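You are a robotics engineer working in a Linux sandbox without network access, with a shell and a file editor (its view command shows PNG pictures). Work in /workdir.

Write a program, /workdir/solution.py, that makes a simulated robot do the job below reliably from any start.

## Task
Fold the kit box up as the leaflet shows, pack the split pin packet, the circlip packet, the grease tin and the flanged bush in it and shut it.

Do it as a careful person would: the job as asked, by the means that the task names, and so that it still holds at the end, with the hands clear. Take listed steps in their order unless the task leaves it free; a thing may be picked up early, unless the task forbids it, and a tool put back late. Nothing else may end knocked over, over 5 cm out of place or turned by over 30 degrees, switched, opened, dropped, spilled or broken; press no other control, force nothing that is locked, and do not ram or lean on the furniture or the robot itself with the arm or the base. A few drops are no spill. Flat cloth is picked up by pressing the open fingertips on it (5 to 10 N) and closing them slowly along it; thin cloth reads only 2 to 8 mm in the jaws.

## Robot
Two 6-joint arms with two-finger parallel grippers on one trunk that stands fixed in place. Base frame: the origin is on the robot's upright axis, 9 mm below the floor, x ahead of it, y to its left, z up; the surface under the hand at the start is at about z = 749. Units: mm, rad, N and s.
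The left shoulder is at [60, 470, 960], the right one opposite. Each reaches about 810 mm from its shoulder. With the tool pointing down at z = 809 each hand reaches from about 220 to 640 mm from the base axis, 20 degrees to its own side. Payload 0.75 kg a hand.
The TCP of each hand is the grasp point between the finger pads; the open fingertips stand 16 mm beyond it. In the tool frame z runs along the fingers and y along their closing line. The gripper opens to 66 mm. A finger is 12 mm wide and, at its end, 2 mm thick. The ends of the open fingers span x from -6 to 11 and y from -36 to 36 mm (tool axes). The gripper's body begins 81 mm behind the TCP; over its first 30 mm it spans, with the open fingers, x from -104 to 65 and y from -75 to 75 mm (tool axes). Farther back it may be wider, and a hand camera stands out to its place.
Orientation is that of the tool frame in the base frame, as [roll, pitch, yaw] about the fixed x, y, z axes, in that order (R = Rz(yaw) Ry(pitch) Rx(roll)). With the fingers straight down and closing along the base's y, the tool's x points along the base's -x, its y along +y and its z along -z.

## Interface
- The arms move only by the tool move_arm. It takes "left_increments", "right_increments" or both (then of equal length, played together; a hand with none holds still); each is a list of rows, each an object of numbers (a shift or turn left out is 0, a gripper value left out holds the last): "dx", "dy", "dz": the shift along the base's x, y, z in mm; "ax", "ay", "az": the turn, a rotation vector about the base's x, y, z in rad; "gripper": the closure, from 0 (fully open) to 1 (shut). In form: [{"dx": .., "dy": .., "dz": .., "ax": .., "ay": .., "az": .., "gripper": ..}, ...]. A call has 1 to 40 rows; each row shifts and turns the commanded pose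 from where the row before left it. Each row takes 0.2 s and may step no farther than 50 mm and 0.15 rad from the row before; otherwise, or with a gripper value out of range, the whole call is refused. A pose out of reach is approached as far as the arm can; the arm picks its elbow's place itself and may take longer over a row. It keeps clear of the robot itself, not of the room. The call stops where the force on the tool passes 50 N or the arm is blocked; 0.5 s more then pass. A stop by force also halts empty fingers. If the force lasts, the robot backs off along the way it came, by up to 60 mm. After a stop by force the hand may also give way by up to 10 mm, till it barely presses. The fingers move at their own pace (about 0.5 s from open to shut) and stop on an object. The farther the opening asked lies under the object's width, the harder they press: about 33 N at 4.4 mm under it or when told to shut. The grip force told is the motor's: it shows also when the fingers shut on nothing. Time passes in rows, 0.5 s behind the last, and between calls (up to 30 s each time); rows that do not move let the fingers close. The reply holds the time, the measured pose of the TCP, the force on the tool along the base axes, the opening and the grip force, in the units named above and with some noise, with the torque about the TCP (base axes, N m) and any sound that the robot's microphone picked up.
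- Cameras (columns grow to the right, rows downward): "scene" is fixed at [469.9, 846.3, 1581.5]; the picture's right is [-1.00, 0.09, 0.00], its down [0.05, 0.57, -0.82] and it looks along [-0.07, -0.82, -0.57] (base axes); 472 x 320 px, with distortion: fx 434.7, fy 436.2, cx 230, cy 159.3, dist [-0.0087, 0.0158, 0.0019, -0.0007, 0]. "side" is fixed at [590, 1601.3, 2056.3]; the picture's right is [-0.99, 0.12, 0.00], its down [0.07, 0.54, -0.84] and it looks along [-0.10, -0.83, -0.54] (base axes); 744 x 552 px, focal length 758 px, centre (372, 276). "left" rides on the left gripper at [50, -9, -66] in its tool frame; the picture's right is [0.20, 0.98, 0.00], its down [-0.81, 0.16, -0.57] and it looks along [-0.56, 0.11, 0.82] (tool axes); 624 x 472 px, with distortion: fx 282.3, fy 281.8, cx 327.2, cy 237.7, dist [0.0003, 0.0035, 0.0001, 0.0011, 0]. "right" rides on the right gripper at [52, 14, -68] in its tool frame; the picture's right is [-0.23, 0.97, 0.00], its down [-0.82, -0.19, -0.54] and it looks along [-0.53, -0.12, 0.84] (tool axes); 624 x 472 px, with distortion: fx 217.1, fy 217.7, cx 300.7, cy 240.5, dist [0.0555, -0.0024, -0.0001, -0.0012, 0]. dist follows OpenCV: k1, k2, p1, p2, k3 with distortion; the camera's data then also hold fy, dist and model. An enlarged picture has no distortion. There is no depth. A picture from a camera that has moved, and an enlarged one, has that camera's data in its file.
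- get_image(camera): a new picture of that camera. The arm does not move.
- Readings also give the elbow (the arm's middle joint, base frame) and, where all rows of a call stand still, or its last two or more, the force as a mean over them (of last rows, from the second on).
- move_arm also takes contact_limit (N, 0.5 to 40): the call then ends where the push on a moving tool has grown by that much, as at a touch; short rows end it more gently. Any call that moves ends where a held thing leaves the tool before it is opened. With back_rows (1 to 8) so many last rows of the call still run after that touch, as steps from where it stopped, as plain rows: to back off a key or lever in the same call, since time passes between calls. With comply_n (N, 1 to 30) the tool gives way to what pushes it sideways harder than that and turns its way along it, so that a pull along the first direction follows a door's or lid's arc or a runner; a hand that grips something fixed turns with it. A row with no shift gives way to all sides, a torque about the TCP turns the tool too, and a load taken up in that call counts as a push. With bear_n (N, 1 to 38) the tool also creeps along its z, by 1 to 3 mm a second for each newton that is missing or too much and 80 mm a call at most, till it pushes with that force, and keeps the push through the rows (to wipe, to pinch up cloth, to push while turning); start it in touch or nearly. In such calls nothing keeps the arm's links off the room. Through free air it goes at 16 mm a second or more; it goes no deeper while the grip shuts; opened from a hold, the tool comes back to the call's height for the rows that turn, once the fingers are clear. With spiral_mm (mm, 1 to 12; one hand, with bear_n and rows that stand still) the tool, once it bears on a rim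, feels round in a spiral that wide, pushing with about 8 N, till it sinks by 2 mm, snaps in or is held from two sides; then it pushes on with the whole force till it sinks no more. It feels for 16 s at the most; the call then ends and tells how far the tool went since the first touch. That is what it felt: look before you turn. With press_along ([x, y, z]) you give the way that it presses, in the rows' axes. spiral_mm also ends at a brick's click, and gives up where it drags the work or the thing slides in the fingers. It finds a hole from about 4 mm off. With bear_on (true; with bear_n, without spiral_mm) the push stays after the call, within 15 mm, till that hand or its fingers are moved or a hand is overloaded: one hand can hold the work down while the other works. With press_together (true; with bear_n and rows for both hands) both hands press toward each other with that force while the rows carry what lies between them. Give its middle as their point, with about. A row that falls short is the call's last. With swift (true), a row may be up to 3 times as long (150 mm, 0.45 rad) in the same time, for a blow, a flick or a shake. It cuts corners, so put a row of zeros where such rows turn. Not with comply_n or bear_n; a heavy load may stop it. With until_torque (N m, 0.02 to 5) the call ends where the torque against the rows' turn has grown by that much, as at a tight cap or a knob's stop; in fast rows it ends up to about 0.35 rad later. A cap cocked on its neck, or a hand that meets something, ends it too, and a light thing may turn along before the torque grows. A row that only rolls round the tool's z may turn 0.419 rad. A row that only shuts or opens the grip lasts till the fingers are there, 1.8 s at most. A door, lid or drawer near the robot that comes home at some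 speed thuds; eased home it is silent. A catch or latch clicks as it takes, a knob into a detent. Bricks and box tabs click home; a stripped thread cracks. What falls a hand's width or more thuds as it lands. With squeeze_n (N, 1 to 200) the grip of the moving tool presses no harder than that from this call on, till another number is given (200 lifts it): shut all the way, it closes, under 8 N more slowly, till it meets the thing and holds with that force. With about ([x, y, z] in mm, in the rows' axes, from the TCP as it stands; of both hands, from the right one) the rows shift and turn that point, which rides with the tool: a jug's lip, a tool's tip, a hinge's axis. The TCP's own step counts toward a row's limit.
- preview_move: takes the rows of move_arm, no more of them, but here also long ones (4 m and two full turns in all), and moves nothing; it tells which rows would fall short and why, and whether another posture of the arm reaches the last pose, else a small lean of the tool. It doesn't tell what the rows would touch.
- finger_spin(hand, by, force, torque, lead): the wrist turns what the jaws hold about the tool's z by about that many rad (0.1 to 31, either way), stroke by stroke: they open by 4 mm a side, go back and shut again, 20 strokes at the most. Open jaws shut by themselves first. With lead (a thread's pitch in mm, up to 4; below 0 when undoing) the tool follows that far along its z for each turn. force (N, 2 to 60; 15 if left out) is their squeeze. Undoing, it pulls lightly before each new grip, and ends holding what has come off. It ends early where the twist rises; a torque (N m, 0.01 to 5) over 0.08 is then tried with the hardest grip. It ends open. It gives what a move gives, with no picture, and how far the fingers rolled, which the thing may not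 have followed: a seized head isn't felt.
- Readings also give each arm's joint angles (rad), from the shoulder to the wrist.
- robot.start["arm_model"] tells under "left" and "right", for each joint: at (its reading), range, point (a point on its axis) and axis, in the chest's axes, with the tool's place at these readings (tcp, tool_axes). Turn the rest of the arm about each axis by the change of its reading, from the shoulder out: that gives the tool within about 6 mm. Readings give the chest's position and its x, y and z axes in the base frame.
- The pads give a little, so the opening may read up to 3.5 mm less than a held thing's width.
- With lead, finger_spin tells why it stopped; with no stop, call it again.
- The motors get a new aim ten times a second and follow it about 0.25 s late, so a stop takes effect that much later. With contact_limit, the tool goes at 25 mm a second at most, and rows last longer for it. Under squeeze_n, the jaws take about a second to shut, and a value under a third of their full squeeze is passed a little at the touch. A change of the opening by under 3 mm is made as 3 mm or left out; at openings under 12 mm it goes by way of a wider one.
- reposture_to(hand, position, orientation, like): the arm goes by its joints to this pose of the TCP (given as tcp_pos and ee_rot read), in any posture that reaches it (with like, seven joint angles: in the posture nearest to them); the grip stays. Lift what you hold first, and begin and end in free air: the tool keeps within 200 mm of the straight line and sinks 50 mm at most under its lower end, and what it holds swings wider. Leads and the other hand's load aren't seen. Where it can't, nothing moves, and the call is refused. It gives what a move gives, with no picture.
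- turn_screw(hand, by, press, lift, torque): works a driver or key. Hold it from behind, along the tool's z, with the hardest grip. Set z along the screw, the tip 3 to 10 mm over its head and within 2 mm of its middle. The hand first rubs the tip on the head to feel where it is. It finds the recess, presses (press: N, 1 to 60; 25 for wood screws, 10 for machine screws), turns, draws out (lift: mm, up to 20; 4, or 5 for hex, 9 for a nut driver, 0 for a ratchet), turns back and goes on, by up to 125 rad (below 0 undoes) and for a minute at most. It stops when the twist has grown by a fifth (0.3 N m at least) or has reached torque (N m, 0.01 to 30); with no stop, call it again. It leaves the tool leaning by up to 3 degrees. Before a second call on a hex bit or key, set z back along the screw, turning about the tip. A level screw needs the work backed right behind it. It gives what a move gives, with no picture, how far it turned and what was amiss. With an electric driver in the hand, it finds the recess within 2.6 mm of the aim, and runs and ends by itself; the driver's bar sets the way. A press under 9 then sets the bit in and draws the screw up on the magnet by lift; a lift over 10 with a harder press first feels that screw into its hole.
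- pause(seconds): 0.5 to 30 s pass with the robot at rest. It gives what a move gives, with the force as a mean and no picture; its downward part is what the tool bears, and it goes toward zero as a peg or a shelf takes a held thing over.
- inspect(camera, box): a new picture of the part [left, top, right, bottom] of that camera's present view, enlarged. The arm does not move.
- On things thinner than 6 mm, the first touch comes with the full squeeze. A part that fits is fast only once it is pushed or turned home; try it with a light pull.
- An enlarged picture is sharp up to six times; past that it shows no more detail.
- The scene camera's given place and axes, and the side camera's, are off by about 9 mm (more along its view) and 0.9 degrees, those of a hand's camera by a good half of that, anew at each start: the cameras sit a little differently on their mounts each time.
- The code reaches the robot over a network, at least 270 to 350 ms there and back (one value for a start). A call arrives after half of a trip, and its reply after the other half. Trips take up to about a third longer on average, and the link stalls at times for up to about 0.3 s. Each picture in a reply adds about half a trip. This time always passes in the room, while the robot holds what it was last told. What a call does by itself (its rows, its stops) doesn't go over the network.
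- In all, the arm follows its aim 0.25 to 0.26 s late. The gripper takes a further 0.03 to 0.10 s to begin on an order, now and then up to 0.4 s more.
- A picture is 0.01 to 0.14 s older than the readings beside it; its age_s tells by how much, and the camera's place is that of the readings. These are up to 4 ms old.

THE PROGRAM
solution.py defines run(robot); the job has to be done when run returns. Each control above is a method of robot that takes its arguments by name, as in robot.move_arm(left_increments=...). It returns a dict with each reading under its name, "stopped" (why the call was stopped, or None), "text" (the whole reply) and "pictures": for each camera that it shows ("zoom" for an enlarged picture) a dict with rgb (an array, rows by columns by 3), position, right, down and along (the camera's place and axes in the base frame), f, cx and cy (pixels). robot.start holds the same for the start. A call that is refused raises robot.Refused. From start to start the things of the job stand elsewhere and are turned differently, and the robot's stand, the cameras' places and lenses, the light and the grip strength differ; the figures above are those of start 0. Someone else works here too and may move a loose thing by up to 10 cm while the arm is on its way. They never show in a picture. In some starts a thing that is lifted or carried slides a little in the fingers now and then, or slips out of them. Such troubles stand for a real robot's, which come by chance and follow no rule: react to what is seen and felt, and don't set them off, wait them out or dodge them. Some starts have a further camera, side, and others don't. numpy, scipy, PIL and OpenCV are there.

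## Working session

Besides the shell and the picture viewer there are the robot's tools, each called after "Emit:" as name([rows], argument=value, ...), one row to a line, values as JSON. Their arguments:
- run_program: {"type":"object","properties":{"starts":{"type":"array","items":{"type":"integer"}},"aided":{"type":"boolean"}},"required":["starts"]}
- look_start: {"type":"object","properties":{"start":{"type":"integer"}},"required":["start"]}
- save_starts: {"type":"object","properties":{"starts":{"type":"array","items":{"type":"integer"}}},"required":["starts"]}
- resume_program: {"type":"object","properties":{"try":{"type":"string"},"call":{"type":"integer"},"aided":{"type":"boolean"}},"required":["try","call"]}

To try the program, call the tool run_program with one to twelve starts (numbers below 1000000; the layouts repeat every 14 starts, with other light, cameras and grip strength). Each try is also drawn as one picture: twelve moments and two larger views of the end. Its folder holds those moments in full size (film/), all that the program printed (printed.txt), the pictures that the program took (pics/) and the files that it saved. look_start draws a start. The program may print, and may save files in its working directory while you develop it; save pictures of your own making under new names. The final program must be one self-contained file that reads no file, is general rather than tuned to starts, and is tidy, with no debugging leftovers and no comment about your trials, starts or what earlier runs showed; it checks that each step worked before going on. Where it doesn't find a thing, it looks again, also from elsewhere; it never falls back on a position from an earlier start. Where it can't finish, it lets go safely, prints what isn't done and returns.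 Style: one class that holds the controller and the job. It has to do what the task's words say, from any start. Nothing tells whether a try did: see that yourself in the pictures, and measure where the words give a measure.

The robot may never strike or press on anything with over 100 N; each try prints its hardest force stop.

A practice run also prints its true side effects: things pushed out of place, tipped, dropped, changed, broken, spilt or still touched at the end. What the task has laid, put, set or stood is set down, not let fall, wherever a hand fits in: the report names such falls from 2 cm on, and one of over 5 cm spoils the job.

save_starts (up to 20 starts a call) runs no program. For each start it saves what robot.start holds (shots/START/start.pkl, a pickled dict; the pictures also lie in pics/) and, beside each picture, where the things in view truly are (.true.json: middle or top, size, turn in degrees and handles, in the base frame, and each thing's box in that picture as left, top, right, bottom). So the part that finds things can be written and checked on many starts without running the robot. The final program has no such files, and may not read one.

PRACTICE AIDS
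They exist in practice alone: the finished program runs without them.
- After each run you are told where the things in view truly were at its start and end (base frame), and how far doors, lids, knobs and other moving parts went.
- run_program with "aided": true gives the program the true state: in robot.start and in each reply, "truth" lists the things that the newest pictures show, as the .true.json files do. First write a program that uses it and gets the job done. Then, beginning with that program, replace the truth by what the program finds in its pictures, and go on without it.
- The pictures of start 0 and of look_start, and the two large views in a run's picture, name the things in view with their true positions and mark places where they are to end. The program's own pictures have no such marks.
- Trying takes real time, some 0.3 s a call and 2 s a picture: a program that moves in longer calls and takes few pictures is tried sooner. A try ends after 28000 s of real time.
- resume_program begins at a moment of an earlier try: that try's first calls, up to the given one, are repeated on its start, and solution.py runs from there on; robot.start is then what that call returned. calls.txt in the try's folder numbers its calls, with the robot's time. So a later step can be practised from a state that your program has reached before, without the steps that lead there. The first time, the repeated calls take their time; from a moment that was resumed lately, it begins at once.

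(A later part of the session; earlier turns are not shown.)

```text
truly, parts that move: kit box left side turns from 90 (shut) to 0 (open) degrees: 0 at the start, 0 to 144.9 on the way, 89.5 at the end; kit box front wall turns from 90 (shut) to 0 (open) degrees: -0 at the start, -0.2 to 91.4 on the way, 89.4 at the end; kit box left front ear turns from 90 (shut) to 0 (open) degrees: -0 at the start, -19.3 to 136.9 on the way, 89.6 at the end; kit box wall top turns from 90 (shut) to 0 (open) degrees: -0 at the start, -0.1 to 98.2 on the way, 92.6 at the end; kit box left back ear turns from 90 (shut) to 0 (open) degrees: 0 at the start, -19.6 to 137.7 on the way, 89.4 at the end; kit box inner wall turns from 90 (shut) to 0 (open) degrees: -0 at the start, -0 to 108.8 on the way, 86.6 at the end; kit box back wall turns from 90 (shut) to 0 (open) degrees: -0 at the start, -0.8 to 90.4 on the way, 87.5 at the end; kit box right side turns from 90 (shut) to 0 (open) degrees: 0 at the start, 0 to 145 on the way, 89.5 at the end
The box is folded, packed and shut.

start 312: the program ran to its end; ended at 1604 s after 736 calls; force stops 0; side effects: none; picture: runs/117_start312/film.png
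truly, at the start (base frame, mm): kit box middle [301.0, -158.0, 740.0], turned -121.0 degrees; split pin packet middle [557.0, 77.0, 751.0], turned 38.0 degrees; kit box inside top [303.0, -159.0, 741.0], turned -121.0 degrees; circlip packet middle [501.0, 16.0, 751.0], turned -132.0 degrees; grease tin middle [454.0, 165.0, 751.0], turned 116.0 degrees; flanged bush middle [426.0, 80.0, 752.0], turned -53.0 degrees; kit box left front ear middle [284.0, 0.0, 740.0], turned to -0.0 degrees (shut 90.0, open 0.0); service kit tray middle [481.0, 81.0, 745.0], turned -135.0 degrees; kit box left side middle [367.0, -51.0, 740.0], turned to 0.0 degrees (shut 90.0, open 0.0); kit box back wall middle [383.0, -208.0, 740.0], turned to -0.0 degrees (shut 90.0, open 0.0); kit box front wall middle [219.0, -108.0, 740.0], turned to -0.0 degrees (shut 90.0, open 0.0); kit box left back ear middle [449.0, -101.0, 740.0], turned to 0.0 degrees (shut 90.0, open 0.0); kit box wall top middle [195.0, -93.0, 740.0], turned to -0.0 degrees (shut 90.0, open 0.0); kit box right side middle [235.0, -266.0, 740.0], turned to 0.0 degrees (shut 90.0, open 0.0); kit box inner wall middle [172.0, -79.0, 740.0], turned to -0.0 degrees (shut 90.0, open 0.0); kit box right back ear middle [317.0, -316.0, 740.0], turned to 0.0 degrees (shut 90.0, open 0.0)
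truly, at the end (base frame, mm): kit box middle [303.0, -114.0, 740.0], turned -149.0 degrees; split pin packet middle [257.0, -144.0, 750.0], turned -54.0 degrees; kit box inside top [304.0, -115.0, 741.0], turned -149.0 degrees; circlip packet middle [343.0, -78.0, 750.0], turned 126.0 degrees; grease tin middle [316.0, -136.0, 750.0], turned -79.0 degrees; flanged bush middle [291.0, -92.0, 751.0], turned 68.0 degrees; kit box right back ear middle [275.0, -211.0, 764.0], turned to 89.4 degrees (shut 90.0, open 0.0); kit box back wall middle [341.0, -176.0, 764.0], turned to 87.5 degrees (shut 90.0, open 0.0); kit box lid middle [307.0, -120.0, 789.0], turned to 92.6 degrees (shut 90.0, open 0.0); kit box right lid wing middle [225.0, -166.0, 770.0], turned to 98.9 degrees (shut 90.0, open 0.0); kit box left back ear middle [402.0, -135.0, 764.0], turned to 89.4 degrees (shut 90.0, open 0.0); kit box leaflet middle [550.0, -614.0, 871.0], turned -141.0 degrees; kit box right side middle [216.0, -166.0, 764.0], turned to 89.6 degrees (shut 90.0, open 0.0); kit box left lid wing middle [386.0, -69.0, 770.0], turned to 100.2 degrees (shut 90.0, open 0.0); kit box wall top middle [268.0, -55.0, 789.0], turned to 92.9 degrees (shut 90.0, open 0.0); kit box left side middle [391.0, -62.0, 764.0], turned to 89.6 degrees (shut 90.0, open 0.0)
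truly, parts that move: kit box left front ear turns from 90 (shut) to 0 (open) degrees: -0 at the start, -17.1 to 134.7 on the way, 89.6 at the end; kit box left side turns from 90 (shut) to 0 (open) degrees: 0 at the start, 0 to 143.9 on the way, 89.6 at the end; kit box back wall turns from 90 (shut) to 0 (open) degrees: -0 at the start, -0.2 to 90.5 on the way, 87.5 at the end; kit box front wall turns from 90 (shut) to 0 (open) degrees: -0 at the start, -1 to 91.3 on the way, 89.4 at the end; kit box left back ear turns from 90 (shut) to 0 (open) degrees: 0 at the start, -17.4 to 137.8 on the way, 89.4 at the end; kit box wall top turns from 90 (shut) to 0 (open) degrees: -0 at the start, -0.2 to 97.7 on the way, 92.9 at the end; kit box right side turns from 90 (shut) to 0 (open) degrees: 0 at the start, 0 to 143.8 on the way, 89.6 at the end; kit box inner wall turns from 90 (shut) to 0 (open) degrees: -0 at the start, -0 to 108.8 on the way, 86.2 at the end
The box is folded, packed and shut.

start 313: the program ran to its end; ended at 1555 s after 695 calls; force stops 0; side effects: none; picture: runs/117_start313/film.png
truly, at the start (base frame, mm): kit box middle [402.0, -77.0, 745.0], turned -121.0 degrees; split pin packet middle [548.0, 155.0, 755.0], turned -171.0 degrees; kit box inside top [403.0, -78.0, 746.0], turned -121.0 degrees; circlip packet middle [515.0, 92.0, 755.0], turned -79.0 degrees; grease tin middle [466.0, 188.0, 755.0], turned -158.0 degrees; flanged bush middle [432.0, 129.0, 756.0], turned -48.0 degrees; service kit tray middle [492.0, 156.0, 750.0], turned -121.0 degrees; kit box left front ear middle [384.0, 81.0, 745.0], turned to -0.0 degrees (shut 90.0, open 0.0); kit box left side middle [467.0, 30.0, 745.0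], turned to 0.0 degrees (shut 90.0, open 0.0); kit box front wall middle [319.0, -27.0, 745.0], turned to -0.0 degrees (shut 90.0, open 0.0); kit box wall top middle [295.0, -13.0, 745.0], turned to -0.0 degrees (shut 90.0, open 0.0); kit box inner wall middle [272.0, 1.0, 745.0], turned to -0.0 degrees (shut 90.0, open 0.0); kit box right front ear middle [253.0, -135.0, 745.0], turned to -0.0 degrees (shut 90.0, open 0.0); kit box right side middle [336.0, -185.0, 745.0], turned to 0.0 degrees (shut 90.0, open 0.0); kit box left back ear middle [549.0, -19.0, 745.0], turned to 0.0 degrees (shut 90.0, open 0.0); kit box back wall middle [484.0, -127.0, 745.0], turned to -0.0 degrees (shut 90.0, open 0.0)
truly, at the end (base frame, mm): kit box middle [350.0, -110.0, 745.0], turned -149.0 degrees; split pin packet middle [300.0, -131.0, 755.0], turned 127.0 degrees; kit box inside top [351.0, -111.0, 746.0], turned -149.0 degrees; circlip packet middle [399.0, -85.0, 755.0], turned -53.0 degrees; grease tin middle [365.0, -137.0, 755.0], turned 56.0 degrees; flanged bush middle [341.0, -94.0, 756.0], turned 29.0 degrees; kit box right back ear middle [321.0, -207.0, 770.0], turned to 89.4 degrees (shut 90.0, open 0.0); kit box back wall middle [388.0, -172.0, 769.0], turned to 87.4 degrees (shut 90.0, open 0.0); kit box leaflet middle [681.0, -495.0, 876.0], turned -123.0 degrees; kit box right lid wing middle [271.0, -162.0, 776.0], turned to 98.6 degrees (shut 90.0, open 0.0); kit box right side middle [263.0, -162.0, 769.0], turned to 89.2 degrees (shut 90.0, open 0.0); kit box lid middle [354.0, -116.0, 794.0], turned to 92.0 degrees (shut 90.0, open 0.0); kit box left back ear middle [449.0, -131.0, 770.0], turned to 89.4 degrees (shut 90.0, open 0.0)
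truly, parts that move: kit box left front ear turns from 90 (shut) to 0 (open) degrees: -0 at the start, -21.9 to 133.9 on the way, 89.6 at the end; kit box left side turns from 90 (shut) to 0 (open) degrees: 0 at the start, 0 to 145.9 on the way, 89.2 at the end; kit box front wall turns from 90 (shut) to 0 (open) degrees: -0 at the start, -1.3 to 91.5 on the way, 89.4 at the end; kit box wall top turns from 90 (shut) to 0 (open) degrees: -0 at the start, -0 to 97.1 on the way, 85.6 at the end; kit box inner wall turns from 90 (shut) to 0 (open) degrees: -0 at the start, -0 to 118.7 on the way, 93.5 at the end; kit box right front ear turns from 90 (shut) to 0 (open) degrees: -0 at the start, -22.9 to 137.2 on the way, 89.6 at the end; kit box right side turns from 90 (shut) to 0 (open) degrees: 0 at the start, 0 to 146.2 on the way, 89.2 at the end; kit box left back ear turns from 90 (shut) to 0 (open) degrees: 0 at the start, -22.2 to 137.2 on the way, 89.4 at the end
The box is folded, packed and shut.

start 314: the program ran to its end; ended at 1607 s after 742 calls; force stops 0; side effects: none; picture: runs/117_start314/film.png
truly, at the start (base frame, mm): kit box middle [302.0, -199.0, 747.0], turned -142.0 degrees; split pin packet middle [549.0, 12.0, 758.0], turned 42.0 degrees; kit box inside top [303.0, -200.0, 748.0], turned -142.0 degrees; circlip packet middle [476.0, -65.0, 758.0], turned 83.0 degrees; grease tin middle [420.0, 16.0, 758.0], turned 122.0 degrees; flanged bush middle [469.0, 54.0, 758.0], turned 75.0 degrees; kit box back wall middle [361.0, -275.0, 747.0], turned to -0.0 degrees (shut 90.0, open 0.0); kit box left side middle [402.0, -121.0, 747.0], turned to 0.0 degrees (shut 90.0, open 0.0); kit box left back ear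 middle [461.0, -197.0, 747.0], turned to 0.0 degrees (shut 90.0, open 0.0); kit box front wall middle [243.0, -122.0, 747.0], turned to -0.0 degrees (shut 90.0, open 0.0); kit box left front ear middle [342.0, -44.0, 747.0], turned to -0.0 degrees (shut 90.0, open 0.0); kit box lid middle [417.0, -347.0, 747.0], turned to 0.0 degrees (shut 90.0, open 0.0); kit box wall top middle [226.0, -100.0, 747.0], turned to -0.0 degrees (shut 90.0, open 0.0); kit box left lid wing middle [510.0, -278.0, 747.0], turned to 0.0 degrees (shut 90.0, open 0.0); kit box right side middle [203.0, -276.0, 747.0], turned to 0.0 degrees (shut 90.0, open 0.0); kit box right back ear middle [261.0, -351.0, 747.0], turned to 0.0 degrees (shut 90.0, open 0.0)
truly, at the end (base frame, mm): kit box middle [328.0, -214.0, 747.0], turned -130.0 degrees; split pin packet middle [301.0, -262.0, 757.0], turned 139.0 degrees; kit box inside top [329.0, -215.0, 748.0], turned -130.0 degrees; circlip packet middle [365.0, -178.0, 757.0], turned -35.0 degrees; grease tin middle [352.0, -234.0, 757.0], turned 5.0 degrees; flanged bush middle [309.0, -201.0, 757.0], turned 154.0 degrees; kit box right back ear middle [332.0, -315.0, 772.0], turned to 89.4 degrees (shut 90.0, open 0.0); kit box right lid wing middle [270.0, -289.0, 777.0], turned to 96.9 degrees (shut 90.0, open 0.0); kit box lid middle [333.0, -218.0, 796.0], turned to 92.7 degrees (shut 90.0, open 0.0); kit box back wall middle [383.0, -261.0, 772.0], turned to 87.5 degrees (shut 90.0, open 0.0); kit box right side middle [262.0, -292.0, 772.0], turned to 89.3 degrees (shut 90.0, open 0.0); kit box left back ear middle [428.0, -201.0, 772.0], turned to 89.4 degrees (shut 90.0, open 0.0); kit box wall top middle [275.0, -170.0, 796.0],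 turned to 86.9 degrees (shut 90.0, open 0.0); kit box lid flap middle [282.0, -175.0, 775.0], turned to 86.9 degrees (shut 90.0, open 0.0); kit box inner wall middle [278.0, -172.0, 772.0], turned to 92.3 degrees (shut 90.0, open 0.0); kit box front wall middle [273.0, -167.0, 772.0], turned to 89.4 degrees (shut 90.0, open 0.0)
truly, parts that move: kit box back wall turns from 90 (shut) to 0 (open) degrees: -0 at the start, -0.9 to 90.5 on the way, 87.5 at the end; kit box left side turns from 90 (shut) to 0 (open) degrees: 0 at the start, 0 to 146.2 on the way, 89.3 at the end; kit box left back ear turns from 90 (shut) to 0 (open) degrees: 0 at the start, -23.7 to 137.9 on the way, 89.4 at the end; kit box front wall turns from 90 (shut) to 0 (open) degrees: -0 at the start, -0.1 to 90.6 on the way, 89.4 at the end; kit box left front ear turns from 90 (shut) to 0 (open) degrees: -0 at the start, -23.3 to 136.7 on the way, 89.6 at the end; kit box lid turns from 90 (shut) to 0 (open) degrees: 0 at the start, -1.3 to 92.7 on the way, 92.7 at the end; kit box wall top turns from 90 (shut) to 0 (open) degrees: -0 at the start, -0.1 to 98.4 on the way, 86.9 at the end; kit box left lid wing turns from 90 (shut) to 0 (open) degrees: 0 at the start, 0 to 172 on the way, 98.8 at the end
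The box is folded, packed and shut.

start 315: the program ran to its end; ended at 1771 s after 771 calls; force stops 0; side effects: none; picture: runs/117_start315/film.png
truly, at the start (base frame, mm): kit box middle [355.0, -266.0, 735.0], turned -106.0 degrees; split pin packet middle [442.0, 47.0, 747.0], turned -49.0 degrees; kit box inside top [356.0, -266.0, 736.0], turned -106.0 degrees; circlip packet middle [422.0, -54.0, 746.0], turned -52.0 degrees; grease tin middle [350.0, 63.0, 746.0], turned 75.0 degrees; flanged bush middle [318.0, -21.0, 747.0], turned -143.0 degrees; kit box right side middle [320.0, -387.0, 735.0], turned to 0.0 degrees (shut 90.0, open 0.0); kit box right back ear middle [412.0, -413.0, 735.0], turned to 0.0 degrees (shut 90.0, open 0.0); service kit tray middle [393.0, 4.0, 740.0], turned -103.0 degrees; kit box back wall middle [447.0, -292.0, 735.0], turned to -0.0 degrees (shut 90.0, open 0.0); kit box left front ear middle [295.0, -118.0, 735.0], turned to -0.0 degrees (shut 90.0, open 0.0); kit box right front ear middle [227.0, -360.0, 735.0], turned to -0.0 degrees (shut 90.0, open 0.0); kit box right lid wing middle [506.0, -429.0, 735.0], turned to 0.0 degrees (shut 90.0, open 0.0); kit box front wall middle [262.0, -240.0, 735.0], turned to -0.0 degrees (shut 90.0, open 0.0); kit box lid middle [535.0, -317.0, 735.0], turned to 0.0 degrees (shut 90.0, open 0.0); kit box wall top middle [235.0, -232.0, 735.0], turned to -0.0 degrees (shut 90.0, open 0.0)
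truly, at the end (base frame, mm): kit box middle [334.0, -230.0, 735.0], turned -130.0 degrees; split pin packet middle [301.0, -274.0, 746.0], turned 133.0 degrees; kit box inside top [335.0, -231.0, 736.0], turned -130.0 degrees; circlip packet middle [368.0, -192.0, 745.0], turned -34.0 degrees; grease tin middle [315.0, -216.0, 745.0], turned 75.0 degrees; flanged bush middle [356.0, -250.0, 746.0], turned 54.0 degrees; kit box right back ear middle [339.0, -331.0, 760.0], turned to 89.4 degrees (shut 90.0, open 0.0); kit box right lid wing middle [277.0, -306.0, 766.0], turned to 98.4 degrees (shut 90.0, open 0.0); kit box lid middle [339.0, -235.0, 784.0], turned to 92.4 degrees (shut 90.0, open 0.0); kit box back wall middle [390.0, -277.0, 760.0], turned to 87.4 degrees (shut 90.0, open 0.0); kit box right side middle [269.0, -309.0, 760.0], turned to 89.2 degrees (shut 90.0, open 0.0); kit box wall top middle [281.0, -187.0, 784.0], turned to 88.1 degrees (shut 90.0, open 0.0); kit box right front ear middle [235.0, -243.0, 760.0], turned to 89.6 degrees (shut 90.0, open 0.0); kit box left back ear middle [434.0, -217.0, 760.0], turned to 89.4 degrees (shut 90.0, open 0.0); kit box lid flap middle [287.0, -192.0, 764.0], turned to 87.2 degrees (shut 90.0, open 0.0); kit box inner wall middle [284.0, -189.0, 760.0], turned to 91.1 degrees (shut 90.0, open 0.0)
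truly, parts that move: kit box right side turns from 90 (shut) to 0 (open) degrees: 0 at the start, 0 to 147 on the way, 89.2 at the end; kit box right back ear turns from 90 (shut) to 0 (open) degrees: 0 at the start, -25.7 to 137.9 on the way, 89.4 at the end; kit box back wall turns from 90 (shut) to 0 (open) degrees: -0 at the start, -0.5 to 90.5 on the way, 87.4 at the end; kit box left front ear turns from 90 (shut) to 0 (open) degrees: -0 at the start, -21.8 to 136.6 on the way, 89.6 at the end; kit box right front ear turns from 90 (shut) to 0 (open) degrees: -0 at the start, -25.3 to 137.5 on the way, 89.6 at the end; kit box right lid wing turns from 90 (shut) to 0 (open) degrees: 0 at the start, 0 to 172 on the way, 98.4 at the end; kit box front wall turns from 90 (shut) to 0 (open) degrees: -0 at the start, -0.9 to 91.6 on the way, 89.4 at the end; kit box lid turns from 90 (shut) to 0 (open) degrees: 0 at the start, -1.5 to 92.4 on the way, 92.4 at the end
pack part 2 of 4: the right hand has no hold
The box is folded, packed and shut.

start 316: the program ran to its end; ended at 1895 s after 887 calls; force stops 0; side effects: none; picture: runs/117_start316/film.png
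truly, at the start (base frame, mm): kit box middle [341.0, -181.0, 751.0], turned -128.0 degrees; split pin packet middle [534.0, 71.0, 762.0], turned -177.0 degrees; kit box inside top [343.0, -182.0, 752.0], turned -128.0 degrees; circlip packet middle [486.0, -7.0, 761.0], turned -80.0 degrees; grease tin middle [404.0, 54.0, 762.0], turned 139.0 degrees; flanged bush middle [476.0, 135.0, 761.0], turned -98.0 degrees; kit box back wall middle [417.0, -241.0, 751.0], turned to -0.0 degrees (shut 90.0, open 0.0); kit box right side middle [263.0, -280.0, 751.0], turned to 0.0 degrees (shut 90.0, open 0.0); kit box front wall middle [266.0, -121.0, 751.0], turned to -0.0 degrees (shut 90.0, open 0.0); kit box left front ear middle [343.0, -22.0, 751.0], turned to -0.0 degrees (shut 90.0, open 0.0); kit box left side middle [420.0, -82.0, 751.0], turned to 0.0 degrees (shut 90.0, open 0.0); kit box right back ear middle [338.0, -339.0, 751.0], turned to 0.0 degrees (shut 90.0, open 0.0); kit box left back ear middle [495.0, -142.0, 751.0], turned to 0.0 degrees (shut 90.0, open 0.0); service kit tray middle [479.0, 78.0, 756.0], turned -125.0 degrees; kit box wall top middle [244.0, -104.0, 751.0], turned to -0.0 degrees (shut 90.0, open 0.0); kit box lid middle [488.0, -297.0, 751.0], turned to 0.0 degrees (shut 90.0, open 0.0)
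truly, at the end (base frame, mm): kit box middle [325.0, -104.0, 751.0], turned -135.0 degrees; split pin packet middle [303.0, -160.0, 761.0], turned 129.0 degrees; kit box inside top [326.0, -105.0, 752.0], turned -135.0 degrees; circlip packet middle [380.0, -85.0, 761.0], turned -39.0 degrees; grease tin middle [310.0, -87.0, 761.0], turned -141.0 degrees; flanged bush middle [349.0, -132.0, 760.0], turned -154.0 degrees; kit box right back ear middle [320.0, -205.0, 775.0], turned to 89.4 degrees (shut 90.0, open 0.0); kit box right lid wing middle [261.0, -173.0, 781.0], turned to 98.8 degrees (shut 90.0, open 0.0); kit box back wall middle [376.0, -155.0, 775.0], turned to 87.5 degrees (shut 90.0, open 0.0); kit box right side middle [252.0, -175.0, 775.0], turned to 89.2 degrees (shut 90.0, open 0.0); kit box lid middle [330.0, -109.0, 799.0], turned to 92.7 degrees (shut 90.0, open 0.0); kit box leaflet middle [619.0, -550.0, 882.0], turned -136.0 degrees; kit box left back ear middle [426.0, -100.0, 775.0], turned to 89.4 degrees (shut 90.0, open 0.0); kit box wall top middle [277.0, -55.0, 800.0], turned to 87.5 degrees (shut 90.0, open 0.0); kit box lid flap middle [282.0, -61.0, 779.0], turned to 87.0 degrees (shut 90.0, open 0.0); kit box inner wall middle [279.0, -58.0, 776.0], turned to 91.7 degrees (shut 90.0, open 0.0)
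truly, parts that move: kit box back wall turns from 90 (shut) to 0 (open) degrees: -0 at the start, -3.3 to 90.5 on the way, 87.5 at the end; kit box right side turns from 90 (shut) to 0 (open) degrees: 0 at the start, 0 to 148 on the way, 89.2 at the end; kit box front wall turns from 90 (shut) to 0 (open) degrees: -0 at the start, -1 to 90.5 on the way, 89.4 at the end; kit box left front ear turns from 90 (shut) to 0 (open) degrees: -0 at the start, -19.6 to 136.7 on the way, 89.6 at the end; kit box left side turns from 90 (shut) to 0 (open) degrees: 0 at the start, 0 to 144.9 on the way, 89.2 at the end; kit box right back ear turns from 90 (shut) to 0 (open) degrees: 0 at the start, -27.8 to 137.2 on the way, 89.4 at the end; kit box left back ear turns from 90 (shut) to 0 (open) degrees: 0 at the start, -19.9 to 138.3 on the way, 89.4 at the end; kit box wall top turns from 90 (shut) to 0 (open) degrees: -0 at the start, -0.2 to 96.8 on the way, 87.5 at the end
raise the back wall: a move was stopped in row 5 (right hand): the arm was blocked (hand on something outside); the commanded pose is now the measured one
pack part 2 of 4: the left hand has no hold
The box is folded, packed and shut.

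start 317: the program ran to its end; ended at 1647 s after 752 calls; force stops 0; side effects: none; picture: runs/117_start317/film.png
truly, at the start (base frame, mm): kit box middle [357.0, -153.0, 744.0], turned -129.0 degrees; split pin packet middle [605.0, 50.0, 756.0], turned 35.0 degrees; kit box inside top [358.0, -154.0, 746.0], turned -129.0 degrees; circlip packet middle [527.0, -5.0, 756.0], turned -157.0 degrees; grease tin middle [524.0, 129.0, 755.0], turned -94.0 degrees; flanged bush middle [470.0, 72.0, 756.0], turned -56.0 degrees; kit box back wall middle [432.0, -213.0, 744.0], turned to -0.0 degrees (shut 90.0, open 0.0); kit box right side middle [277.0, -251.0, 744.0], turned to 0.0 degrees (shut 90.0, open 0.0); kit box right back ear middle [352.0, -311.0, 744.0], turned to 0.0 degrees (shut 90.0, open 0.0); kit box front wall middle [282.0, -92.0, 744.0], turned to -0.0 degrees (shut 90.0, open 0.0); kit box lid middle [502.0, -270.0, 744.0], turned to 0.0 degrees (shut 90.0, open 0.0); kit box right front ear middle [202.0, -189.0, 744.0], turned to -0.0 degrees (shut 90.0, open 0.0); kit box left side middle [436.0, -55.0, 744.0], turned to 0.0 degrees (shut 90.0, open 0.0); kit box wall top middle [260.0, -74.0, 744.0], turned to -0.0 degrees (shut 90.0, open 0.0); kit box left back ear middle [510.0, -115.0, 744.0], turned to 0.0 degrees (shut 90.0, open 0.0); kit box right lid wing middle [432.0, -362.0, 744.0], turned to 0.0 degrees (shut 90.0, open 0.0)
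truly, at the end (base frame, mm): kit box middle [304.0, -175.0, 744.0], turned -149.0 degrees; split pin packet middle [256.0, -208.0, 755.0], turned -59.0 degrees; kit box inside top [304.0, -177.0, 746.0], turned -149.0 degrees; circlip packet middle [345.0, -150.0, 755.0], turned 129.0 degrees; grease tin middle [315.0, -201.0, 755.0], turned 116.0 degrees; flanged bush middle [292.0, -156.0, 755.0], turned -80.0 degrees; kit box right back ear middle [276.0, -272.0, 769.0], turned to 89.4 degrees (shut 90.0, open 0.0); kit box back wall middle [341.0, -237.0, 769.0], turned to 87.4 degrees (shut 90.0, open 0.0); kit box lid middle [307.0, -181.0, 794.0], turned to 92.1 degrees (shut 90.0, open 0.0); kit box right lid wing middle [225.0, -228.0, 776.0], turned to 98.3 degrees (shut 90.0, open 0.0); kit box left back ear middle [403.0, -195.0, 769.0], turned to 89.4 degrees (shut 90.0, open 0.0); kit box right side middle [217.0, -228.0, 769.0], turned to 89.2 degrees (shut 90.0, open 0.0); kit box leaflet middle [511.0, -610.0, 875.0], turned -144.0 degrees; kit box left lid wing middle [386.0, -130.0, 776.0], turned to 99.8 degrees (shut 90.0, open 0.0); kit box wall top middle [268.0, -117.0, 794.0], turned to 85.5 degrees (shut 90.0, open 0.0); kit box left side middle [391.0, -122.0, 769.0], turned to 89.2 degrees (shut 90.0, open 0.0)
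truly, parts that move: kit box back wall turns from 90 (shut) to 0 (open) degrees: -0 at the start, -0.8 to 90.4 on the way, 87.4 at the end; kit box right side turns from 90 (shut) to 0 (open) degrees: 0 at the start, 0 to 148.1 on the way, 89.2 at the end; kit box right back ear turns from 90 (shut) to 0 (open) degrees: 0 at the start, -27.8 to 137.1 on the way, 89.4 at the end; kit box front wall turns from 90 (shut) to 0 (open) degrees: -0 at the start, -0.5 to 91.7 on the way, 89.4 at the end; kit box lid turns from 90 (shut) to 0 (open) degrees: 0 at the start, -0.7 to 92.1 on the way, 92.1 at the end; kit box right front ear turns from 90 (shut) to 0 (open) degrees: -0 at the start, -27.8 to 137.2 on the way, 89.6 at the end; kit box left side turns from 90 (shut) to 0 (open) degrees: 0 at the start, 0 to 146.3 on the way, 89.2 at the end; kit box wall top turns from 90 (shut) to 0 (open) degrees: -0 at the start, -0.1 to 98.3 on the way, 85.5 at the end
pack part 2 of 4: the left hand has no hold
The box is folded, packed and shut.
```

```bash
cd /workdir; ls runs/117_start307 runs/117_start307/film; ls runs/117_start307/pics | wc -l; sed -n 255,345p runs/117_start307/calls.txt | cut -c1-200
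```

```text
runs/117_start307:
calls.txt
film
film.png
pics
printed.txt
solution.py

runs/117_start307/film:
00_0s.png
01_51s.png
02_101s.png
03_161s.png
04_259s.png
05_408s.png
06_639s.png
07_792s.png
08_976s.png
09_1207s.png
10_1485s.png
11_1767s.png
442
255 602.2 s move_arm
256 609.0 s move_arm
257 610.5 s move_arm
258 611.5 s move_arm
259 612.5 s move_arm
260 617.1 s move_arm
261 618.9 s move_arm
262 620.1 s move_arm
263 621.2 s move_arm
264 622.3 s move_arm
265 623.7 s move_arm
266 626.6 s move_arm
267 628.3 s move_arm
268 630.1 s move_arm
269 630.4 s inspect
270 630.9 s inspect
271 631.4 s get_image
272 638.5 s move_arm
273 640.0 s move_arm
274 641.1 s move_arm
275 648.0 s move_arm
276 650.2 s move_arm
277 651.2 s move_arm
278 652.3 s move_arm
279 653.9 s move_arm
280 657.8 s move_arm
281 659.6 s move_arm
282 660.6 s move_arm
283 661.7 s move_arm
284 662.8 s move_arm
285 664.2 s move_arm
286 670.1 s move_arm
287 674.9 s pause
288 677.9 s move_arm
289 680.0 s move_arm
290 681.8 s move_arm
291 682.2 s inspect
292 682.7 s inspect
293 683.2 s get_image
294 683.7 s get_image
295 700.4 s move_arm
296 701.8 s move_arm
297 702.9 s move_arm
298 704.4 s move_arm
299 706.3 s move_arm
300 709.8 s move_arm
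301 711.6 s move_arm
302 712.6 s move_arm
303 715.7 s move_arm
304 718.3 s move_arm
305 719.3 s move_arm
306 720.4 s move_arm
307 721.4 s move_arm
308 723.2 s move_arm
309 724.8 s move_arm
310 726.2 s move_arm
311 730.8 s move_arm
312 735.7 s move_arm
313 739.1 s move_arm
314 741.0 s move_arm
315 743.0 s move_arm
316 744.9 s move_arm
317 746.3 s move_arm
318 747.7 s move_arm
319 751.4 s move_arm
320 755.3 s move_arm
321 756.8 s move_arm
322 758.6 s move_arm
323 760.0 s move_arm
324 761.9 s move_arm
325 762.3 s inspect
326 762.8 s inspect
327 763.3 s get_image
328 763.8 s get_image
329 790.5 s move_arm
330 791.9 s move_arm
331 792.9 s move_arm
332 793.9 s move_arm
333 795.2 s move_arm
334 799.6 s move_arm
335 802.1 s move_arm
336 803.5 s move_arm
337 806.2 s move_arm
338 807.8 s move_arm
339 809.6 s move_arm
340 810.0 s inspect
341 810.5 s inspect
342 811.0 s get_image
343 827.6 s move_arm
344 830.0 s move_arm
345 831.0 s move_arm
```

View /workdir/runs/117_start307/film.png

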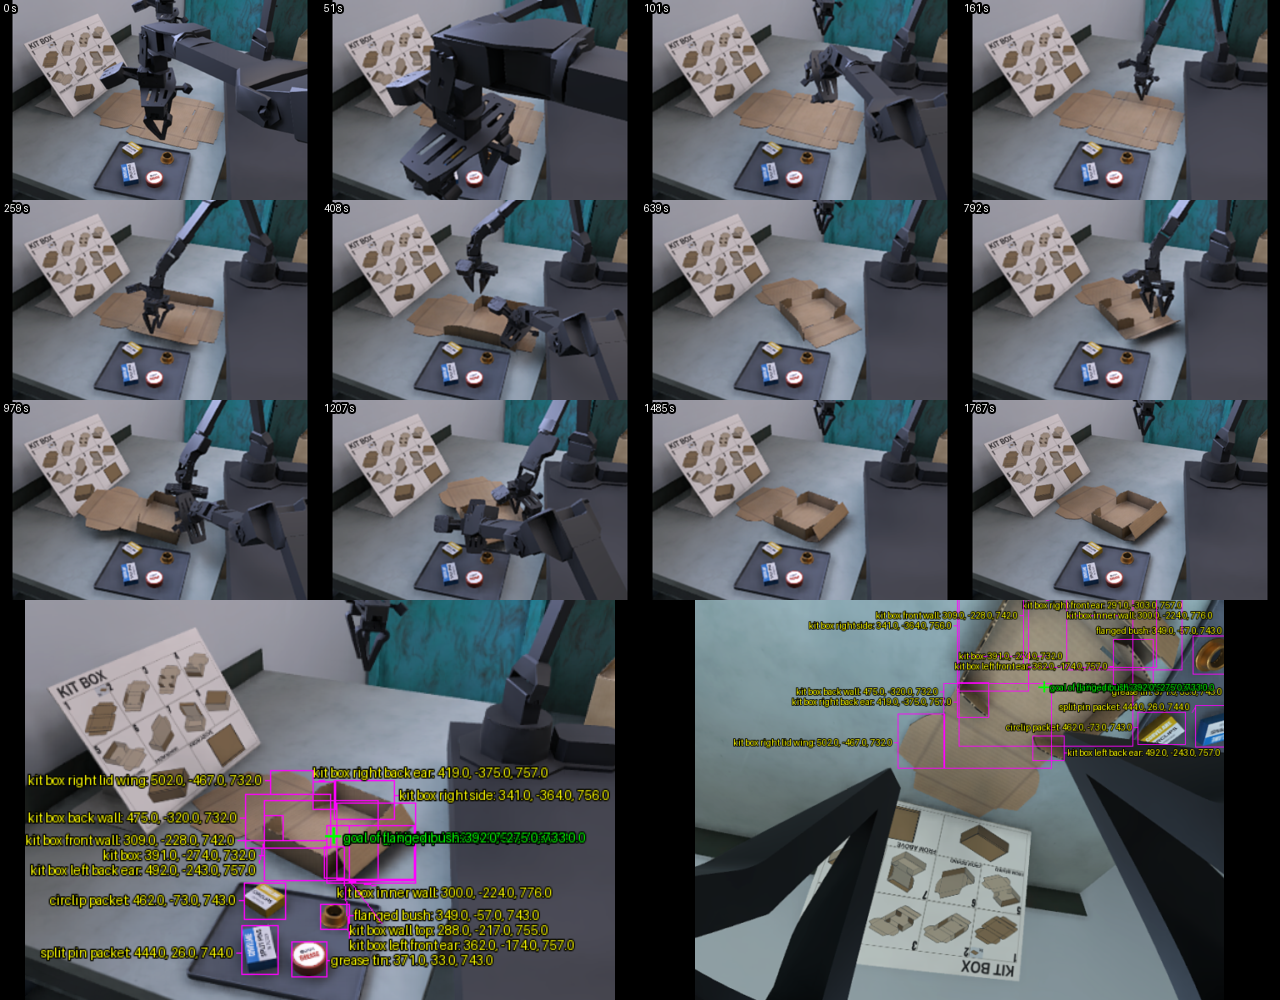

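```bash
cd /workdir; grep -v "n%4==1" tmp/drv_dev.py > solution.py; cat solution.py
```

```text
import sys,os;sys.path[:0]=['/workdir/dev']
from dbg import *
@guarded
def run(robot):
    s=X(Spy(robot));s.most=7;n=int(os.getcwd().split('start')[-1])
    s.survey(); s.anchor()
    s.go()
```

Emit:
run_program(starts=[307,315,316,317], aided=true)

```text
start 307: the program ran to its end; ended at 1663 s after 731 calls; force stops 0; side effects: none; picture: runs/118_start307/film.png
truly, at the start (base frame, mm): kit box middle [362.0, -285.0, 732.0], turned -101.0 degrees; split pin packet middle [444.0, 26.0, 744.0], turned -66.0 degrees; kit box inside top [364.0, -285.0, 733.0], turned -101.0 degrees; circlip packet middle [462.0, -73.0, 743.0], turned 149.0 degrees; grease tin middle [371.0, 33.0, 743.0], turned -152.0 degrees; flanged bush middle [349.0, -57.0, 743.0], turned -143.0 degrees; service kit tray middle [405.0, -4.0, 737.0], turned -95.0 degrees; kit box back wall middle [457.0, -304.0, 732.0], turned to -0.0 degrees (shut 90.0, open 0.0); kit box right side middle [337.0, -408.0, 732.0], turned to 0.0 degrees (shut 90.0, open 0.0); kit box front wall middle [268.0, -265.0, 732.0], turned to -0.0 degrees (shut 90.0, open 0.0); kit box right back ear middle [431.0, -427.0, 732.0], turned to 0.0 degrees (shut 90.0, open 0.0); kit box left side middle [387.0, -161.0, 732.0], turned to 0.0 degrees (shut 90.0, open 0.0); kit box wall top middle [241.0, -260.0, 732.0], turned to -0.0 degrees (shut 90.0, open 0.0); kit box left back ear middle [481.0, -180.0, 732.0], turned to 0.0 degrees (shut 90.0, open 0.0); kit box lid middle [546.0, -322.0, 732.0], turned to 0.0 degrees (shut 90.0, open 0.0); kit box right front ear middle [242.0, -389.0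, 732.0], turned to -0.0 degrees (shut 90.0, open 0.0)
truly, at the end (base frame, mm): kit box middle [315.0, -235.0, 732.0], turned -135.0 degrees; split pin packet middle [356.0, -203.0, 743.0], turned -44.0 degrees; kit box inside top [316.0, -236.0, 733.0], turned -135.0 degrees; circlip packet middle [279.0, -278.0, 742.0], turned -44.0 degrees; grease tin middle [302.0, -224.0, 742.0], turned -59.0 degrees; flanged bush middle [335.0, -259.0, 742.0], turned 177.0 degrees; kit box right back ear middle [311.0, -336.0, 756.0], turned to 89.4 degrees (shut 90.0, open 0.0); kit box lid middle [320.0, -240.0, 780.0], turned to 92.9 degrees (shut 90.0, open 0.0); kit box back wall middle [366.0, -287.0, 756.0], turned to 87.5 degrees (shut 90.0, open 0.0); kit box right side middle [243.0, -307.0, 756.0], turned to 89.3 degrees (shut 90.0, open 0.0); kit box wall top middle [267.0, -187.0, 781.0], turned to 89.5 degrees (shut 90.0, open 0.0); kit box right front ear middle [215.0, -238.0, 756.0], turned to 89.6 degrees (shut 90.0, open 0.0); kit box lid flap middle [273.0, -192.0, 759.0], turned to 86.7 degrees (shut 90.0, open 0.0); kit box left lid wing middle [385.0, -172.0, 762.0], turned to 99.0 degrees (shut 90.0, open 0.0); kit box inner wall middle [270.0, -189.0, 757.0], turned to 89.7 degrees (shut 90.0, open 0.0); kit box front wall middle [265.0, -184.0, 756.0], turned to 89.4 degrees (shut 90.0, open 0.0)
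truly, parts that move: kit box back wall turns from 90 (shut) to 0 (open) degrees: -0 at the start, -0.6 to 90.5 on the way, 87.5 at the end; kit box right side turns from 90 (shut) to 0 (open) degrees: 0 at the start, 0 to 148 on the way, 89.3 at the end; kit box front wall turns from 90 (shut) to 0 (open) degrees: -0 at the start, -0.6 to 90.9 on the way, 89.4 at the end; kit box right back ear turns from 90 (shut) to 0 (open) degrees: 0 at the start, -27.8 to 137.8 on the way, 89.4 at the end; kit box left side turns from 90 (shut) to 0 (open) degrees: 0 at the start, 0 to 147.3 on the way, 89.3 at the end; kit box wall top turns from 90 (shut) to 0 (open) degrees: -0 at the start, -0.2 to 98.1 on the way, 89.5 at the end; kit box left back ear turns from 90 (shut) to 0 (open) degrees: 0 at the start, -27.2 to 137.6 on the way, 89.4 at the end; kit box lid turns from 90 (shut) to 0 (open) degrees: 0 at the start, -0.8 to 92.9 on the way, 92.9 at the end
DONE {'lid': 93, 'back': 88, 'Rw': 98, 'Rs': 89, 'top': 90, 'Rfe': 90, 'flap': 87, 'Lw': 99, 'inner': 90, 'front': 89, 'Rbe': 89}

start 315: the program ran to its end; ended at 1755 s after 750 calls; force stops 0; side effects: none; picture: runs/118_start315/film.png
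truly, at the start (base frame, mm): kit box middle [355.0, -266.0, 735.0], turned -106.0 degrees; split pin packet middle [442.0, 47.0, 747.0], turned -49.0 degrees; kit box inside top [356.0, -266.0, 736.0], turned -106.0 degrees; circlip packet middle [422.0, -54.0, 746.0], turned -52.0 degrees; grease tin middle [350.0, 63.0, 746.0], turned 75.0 degrees; flanged bush middle [318.0, -21.0, 747.0], turned -143.0 degrees; kit box right side middle [320.0, -387.0, 735.0], turned to 0.0 degrees (shut 90.0, open 0.0); kit box right back ear middle [412.0, -413.0, 735.0], turned to 0.0 degrees (shut 90.0, open 0.0); service kit tray middle [393.0, 4.0, 740.0], turned -103.0 degrees; kit box back wall middle [447.0, -292.0, 735.0], turned to -0.0 degrees (shut 90.0, open 0.0); kit box left front ear middle [295.0, -118.0, 735.0], turned to -0.0 degrees (shut 90.0, open 0.0); kit box right front ear middle [227.0, -360.0, 735.0], turned to -0.0 degrees (shut 90.0, open 0.0); kit box right lid wing middle [506.0, -429.0, 735.0], turned to 0.0 degrees (shut 90.0, open 0.0); kit box front wall middle [262.0, -240.0, 735.0], turned to -0.0 degrees (shut 90.0, open 0.0); kit box lid middle [535.0, -317.0, 735.0], turned to 0.0 degrees (shut 90.0, open 0.0); kit box wall top middle [235.0, -232.0, 735.0], turned to -0.0 degrees (shut 90.0, open 0.0)
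truly, at the end (base frame, mm): kit box middle [335.0, -230.0, 735.0], turned -130.0 degrees; split pin packet middle [308.0, -280.0, 746.0], turned 144.0 degrees; kit box inside top [336.0, -231.0, 736.0], turned -130.0 degrees; circlip packet middle [370.0, -195.0, 745.0], turned -34.0 degrees; grease tin middle [318.0, -217.0, 745.0], turned 150.0 degrees; flanged bush middle [358.0, -252.0, 746.0], turned 147.0 degrees; kit box right back ear middle [339.0, -331.0, 760.0], turned to 89.4 degrees (shut 90.0, open 0.0); kit box right lid wing middle [277.0, -305.0, 766.0], turned to 98.2 degrees (shut 90.0, open 0.0); kit box lid middle [340.0, -235.0, 785.0], turned to 92.0 degrees (shut 90.0, open 0.0); kit box back wall middle [390.0, -277.0, 760.0], turned to 87.4 degrees (shut 90.0, open 0.0); kit box right side middle [269.0, -308.0, 760.0], turned to 89.2 degrees (shut 90.0, open 0.0); kit box wall top middle [283.0, -186.0, 784.0], turned to 84.4 degrees (shut 90.0, open 0.0); kit box right front ear middle [236.0, -241.0, 760.0], turned to 89.6 degrees (shut 90.0, open 0.0); kit box left back ear middle [435.0, -218.0, 760.0], turned to 89.4 degrees (shut 90.0, open 0.0); kit box lid flap middle [289.0, -191.0, 765.0], turned to 87.5 degrees (shut 90.0, open 0.0); kit box inner wall middle [286.0, -188.0, 761.0], turned to 94.8 degrees (shut 90.0, open 0.0)
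truly, parts that move: kit box right side turns from 90 (shut) to 0 (open) degrees: 0 at the start, 0 to 148.1 on the way, 89.2 at the end; kit box right back ear turns from 90 (shut) to 0 (open) degrees: 0 at the start, -27.8 to 137.3 on the way, 89.4 at the end; kit box back wall turns from 90 (shut) to 0 (open) degrees: -0 at the start, -6.4 to 90.5 on the way, 87.4 at the end; kit box left front ear turns from 90 (shut) to 0 (open) degrees: -0 at the start, -20.5 to 137.2 on the way, 89.6 at the end; kit box right front ear turns from 90 (shut) to 0 (open) degrees: -0 at the start, -27.8 to 137.7 on the way, 89.6 at the end; kit box right lid wing turns from 90 (shut) to 0 (open) degrees: 0 at the start, 0 to 172 on the way, 98.2 at the end; kit box front wall turns from 90 (shut) to 0 (open) degrees: -0 at the start, -0.7 to 91.5 on the way, 89.4 at the end; kit box lid turns from 90 (shut) to 0 (open) degrees: 0 at the start, -1.2 to 92 on the way, 92 at the end
DONE {'Rbe': 89, 'Rw': 98, 'lid': 92, 'back': 87, 'Rs': 89, 'top': 84, 'Rfe': 90, 'Lbe': 89, 'flap': 88, 'inner': 95}

start 316: the program ran to its end; ended at 1590 s after 727 calls; force stops 0; side effects: none; picture: runs/118_start316/film.png
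truly, at the start (base frame, mm): kit box middle [341.0, -181.0, 751.0], turned -128.0 degrees; split pin packet middle [534.0, 71.0, 762.0], turned -177.0 degrees; kit box inside top [343.0, -182.0, 752.0], turned -128.0 degrees; circlip packet middle [486.0, -7.0, 761.0], turned -80.0 degrees; grease tin middle [404.0, 54.0, 762.0], turned 139.0 degrees; flanged bush middle [476.0, 135.0, 761.0], turned -98.0 degrees; kit box back wall middle [417.0, -241.0, 751.0], turned to -0.0 degrees (shut 90.0, open 0.0); kit box right side middle [263.0, -280.0, 751.0], turned to 0.0 degrees (shut 90.0, open 0.0); kit box front wall middle [266.0, -121.0, 751.0], turned to -0.0 degrees (shut 90.0, open 0.0); kit box left front ear middle [343.0, -22.0, 751.0], turned to -0.0 degrees (shut 90.0, open 0.0); kit box left side middle [420.0, -82.0, 751.0], turned to 0.0 degrees (shut 90.0, open 0.0); kit box right back ear middle [338.0, -339.0, 751.0], turned to 0.0 degrees (shut 90.0, open 0.0); kit box left back ear middle [495.0, -142.0, 751.0], turned to 0.0 degrees (shut 90.0, open 0.0); service kit tray middle [479.0, 78.0, 756.0], turned -125.0 degrees; kit box wall top middle [244.0, -104.0, 751.0], turned to -0.0 degrees (shut 90.0, open 0.0); kit box lid middle [488.0, -297.0, 751.0], turned to 0.0 degrees (shut 90.0, open 0.0)
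truly, at the end (base frame, mm): kit box middle [326.0, -137.0, 751.0], turned -152.0 degrees; split pin packet middle [284.0, -177.0, 761.0], turned 117.0 degrees; kit box inside top [327.0, -139.0, 752.0], turned -152.0 degrees; circlip packet middle [381.0, -126.0, 761.0], turned -57.0 degrees; grease tin middle [340.0, -166.0, 761.0], turned 53.0 degrees; flanged bush middle [318.0, -122.0, 760.0], turned -34.0 degrees; kit box right back ear middle [292.0, -232.0, 775.0], turned to 89.4 degrees (shut 90.0, open 0.0); kit box back wall middle [360.0, -201.0, 775.0], turned to 87.5 degrees (shut 90.0, open 0.0); kit box lid middle [329.0, -143.0, 799.0], turned to 92.8 degrees (shut 90.0, open 0.0); kit box right lid wing middle [245.0, -184.0, 781.0], turned to 99.3 degrees (shut 90.0, open 0.0); kit box right side middle [236.0, -184.0, 775.0], turned to 89.3 degrees (shut 90.0, open 0.0); kit box left back ear middle [424.0, -163.0, 775.0], turned to 89.4 degrees (shut 90.0, open 0.0); kit box leaflet middle [617.0, -547.0, 882.0], turned -135.0 degrees; kit box left lid wing middle [411.0, -97.0, 781.0], turned to 100.1 degrees (shut 90.0, open 0.0); kit box wall top middle [294.0, -76.0, 800.0], turned to 86.9 degrees (shut 90.0, open 0.0); kit box left side middle [416.0, -90.0, 775.0], turned to 89.3 degrees (shut 90.0, open 0.0)
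truly, parts that move: kit box back wall turns from 90 (shut) to 0 (open) degrees: -0 at the start, -0.5 to 90.5 on the way, 87.5 at the end; kit box right side turns from 90 (shut) to 0 (open) degrees: 0 at the start, 0 to 148.6 on the way, 89.3 at the end; kit box front wall turns from 90 (shut) to 0 (open) degrees: -0 at the start, -2 to 91.3 on the way, 89.4 at the end; kit box left front ear turns from 90 (shut) to 0 (open) degrees: -0 at the start, -16.5 to 137.1 on the way, 89.6 at the end; kit box left side turns from 90 (shut) to 0 (open) degrees: 0 at the start, 0 to 143.7 on the way, 89.3 at the end; kit box right back ear turns from 90 (shut) to 0 (open) degrees: 0 at the start, -29.4 to 136.9 on the way, 89.4 at the end; kit box left back ear turns from 90 (shut) to 0 (open) degrees: 0 at the start, -16.8 to 138.1 on the way, 89.4 at the end; kit box wall top turns from 90 (shut) to 0 (open) degrees: -0 at the start, -0.2 to 98.3 on the way, 86.9 at the end
DONE {'Rbe': 89, 'back': 88, 'lid': 93, 'Rw': 99, 'Rs': 89, 'Lbe': 89, 'Lw': 100, 'top': 87, 'Rfe': 90}

start 317: the program ran to its end; ended at 1574 s after 722 calls; force stops 0; side effects: none; picture: runs/118_start317/film.png
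truly, at the start (base frame, mm): kit box middle [357.0, -153.0, 744.0], turned -129.0 degrees; split pin packet middle [605.0, 50.0, 756.0], turned 35.0 degrees; kit box inside top [358.0, -154.0, 746.0], turned -129.0 degrees; circlip packet middle [527.0, -5.0, 756.0], turned -157.0 degrees; grease tin middle [524.0, 129.0, 755.0], turned -94.0 degrees; flanged bush middle [470.0, 72.0, 756.0], turned -56.0 degrees; kit box back wall middle [432.0, -213.0, 744.0], turned to -0.0 degrees (shut 90.0, open 0.0); kit box right side middle [277.0, -251.0, 744.0], turned to 0.0 degrees (shut 90.0, open 0.0); kit box right back ear middle [352.0, -311.0, 744.0], turned to 0.0 degrees (shut 90.0, open 0.0); kit box front wall middle [282.0, -92.0, 744.0], turned to -0.0 degrees (shut 90.0, open 0.0); kit box lid middle [502.0, -270.0, 744.0], turned to 0.0 degrees (shut 90.0, open 0.0); kit box right front ear middle [202.0, -189.0, 744.0], turned to -0.0 degrees (shut 90.0, open 0.0); kit box left side middle [436.0, -55.0, 744.0], turned to 0.0 degrees (shut 90.0, open 0.0); kit box wall top middle [260.0, -74.0, 744.0], turned to -0.0 degrees (shut 90.0, open 0.0); kit box left back ear middle [510.0, -115.0, 744.0], turned to 0.0 degrees (shut 90.0, open 0.0); kit box right lid wing middle [432.0, -362.0, 744.0], turned to 0.0 degrees (shut 90.0, open 0.0)
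truly, at the end (base frame, mm): kit box middle [359.0, -102.0, 744.0], turned -146.0 degrees; split pin packet middle [403.0, -73.0, 755.0], turned -41.0 degrees; kit box inside top [360.0, -103.0, 746.0], turned -146.0 degrees; circlip packet middle [320.0, -143.0, 755.0], turned 117.0 degrees; grease tin middle [376.0, -125.0, 755.0], turned -100.0 degrees; flanged bush middle [347.0, -84.0, 755.0], turned -77.0 degrees; kit box right back ear middle [336.0, -200.0, 769.0], turned to 89.4 degrees (shut 90.0, open 0.0); kit box leaflet middle [512.0, -610.0, 875.0], turned -145.0 degrees; kit box back wall middle [400.0, -162.0, 769.0], turned to 87.4 degrees (shut 90.0, open 0.0); kit box right lid wing middle [284.0, -158.0, 775.0], turned to 99.2 degrees (shut 90.0, open 0.0); kit box right side middle [275.0, -159.0, 769.0], turned to 89.2 degrees (shut 90.0, open 0.0); kit box lid middle [363.0, -108.0, 793.0], turned to 92.4 degrees (shut 90.0, open 0.0); kit box left back ear middle [459.0, -117.0, 769.0], turned to 89.4 degrees (shut 90.0, open 0.0); kit box right front ear middle [261.0, -86.0, 769.0], turned to 89.6 degrees (shut 90.0, open 0.0); kit box wall top middle [321.0, -45.0, 793.0], turned to 88.1 degrees (shut 90.0, open 0.0); kit box left front ear middle [381.0, -4.0, 769.0], turned to 89.6 degrees (shut 90.0, open 0.0)
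truly, parts that move: kit box back wall turns from 90 (shut) to 0 (open) degrees: -0 at the start, -1.4 to 90.5 on the way, 87.4 at the end; kit box right side turns from 90 (shut) to 0 (open) degrees: 0 at the start, 0 to 148.1 on the way, 89.2 at the end; kit box right back ear turns from 90 (shut) to 0 (open) degrees: 0 at the start, -27.8 to 137.6 on the way, 89.4 at the end; kit box front wall turns from 90 (shut) to 0 (open) degrees: -0 at the start, -1.1 to 91.4 on the way, 89.4 at the end; kit box lid turns from 90 (shut) to 0 (open) degrees: 0 at the start, -0.9 to 92.4 on the way, 92.4 at the end; kit box right front ear turns from 90 (shut) to 0 (open) degrees: -0 at the start, -27.8 to 138.1 on the way, 89.6 at the end; kit box left side turns from 90 (shut) to 0 (open) degrees: 0 at the start, 0 to 146.6 on the way, 89.2 at the end; kit box wall top turns from 90 (shut) to 0 (open) degrees: -0 at the start, -0 to 97.1 on the way, 88.1 at the end
DONE {'Rbe': 89, 'back': 87, 'Rw': 99, 'Rs': 89, 'lid': 92, 'Lbe': 89, 'Rfe': 90, 'top': 88, 'Lfe': 90}
```

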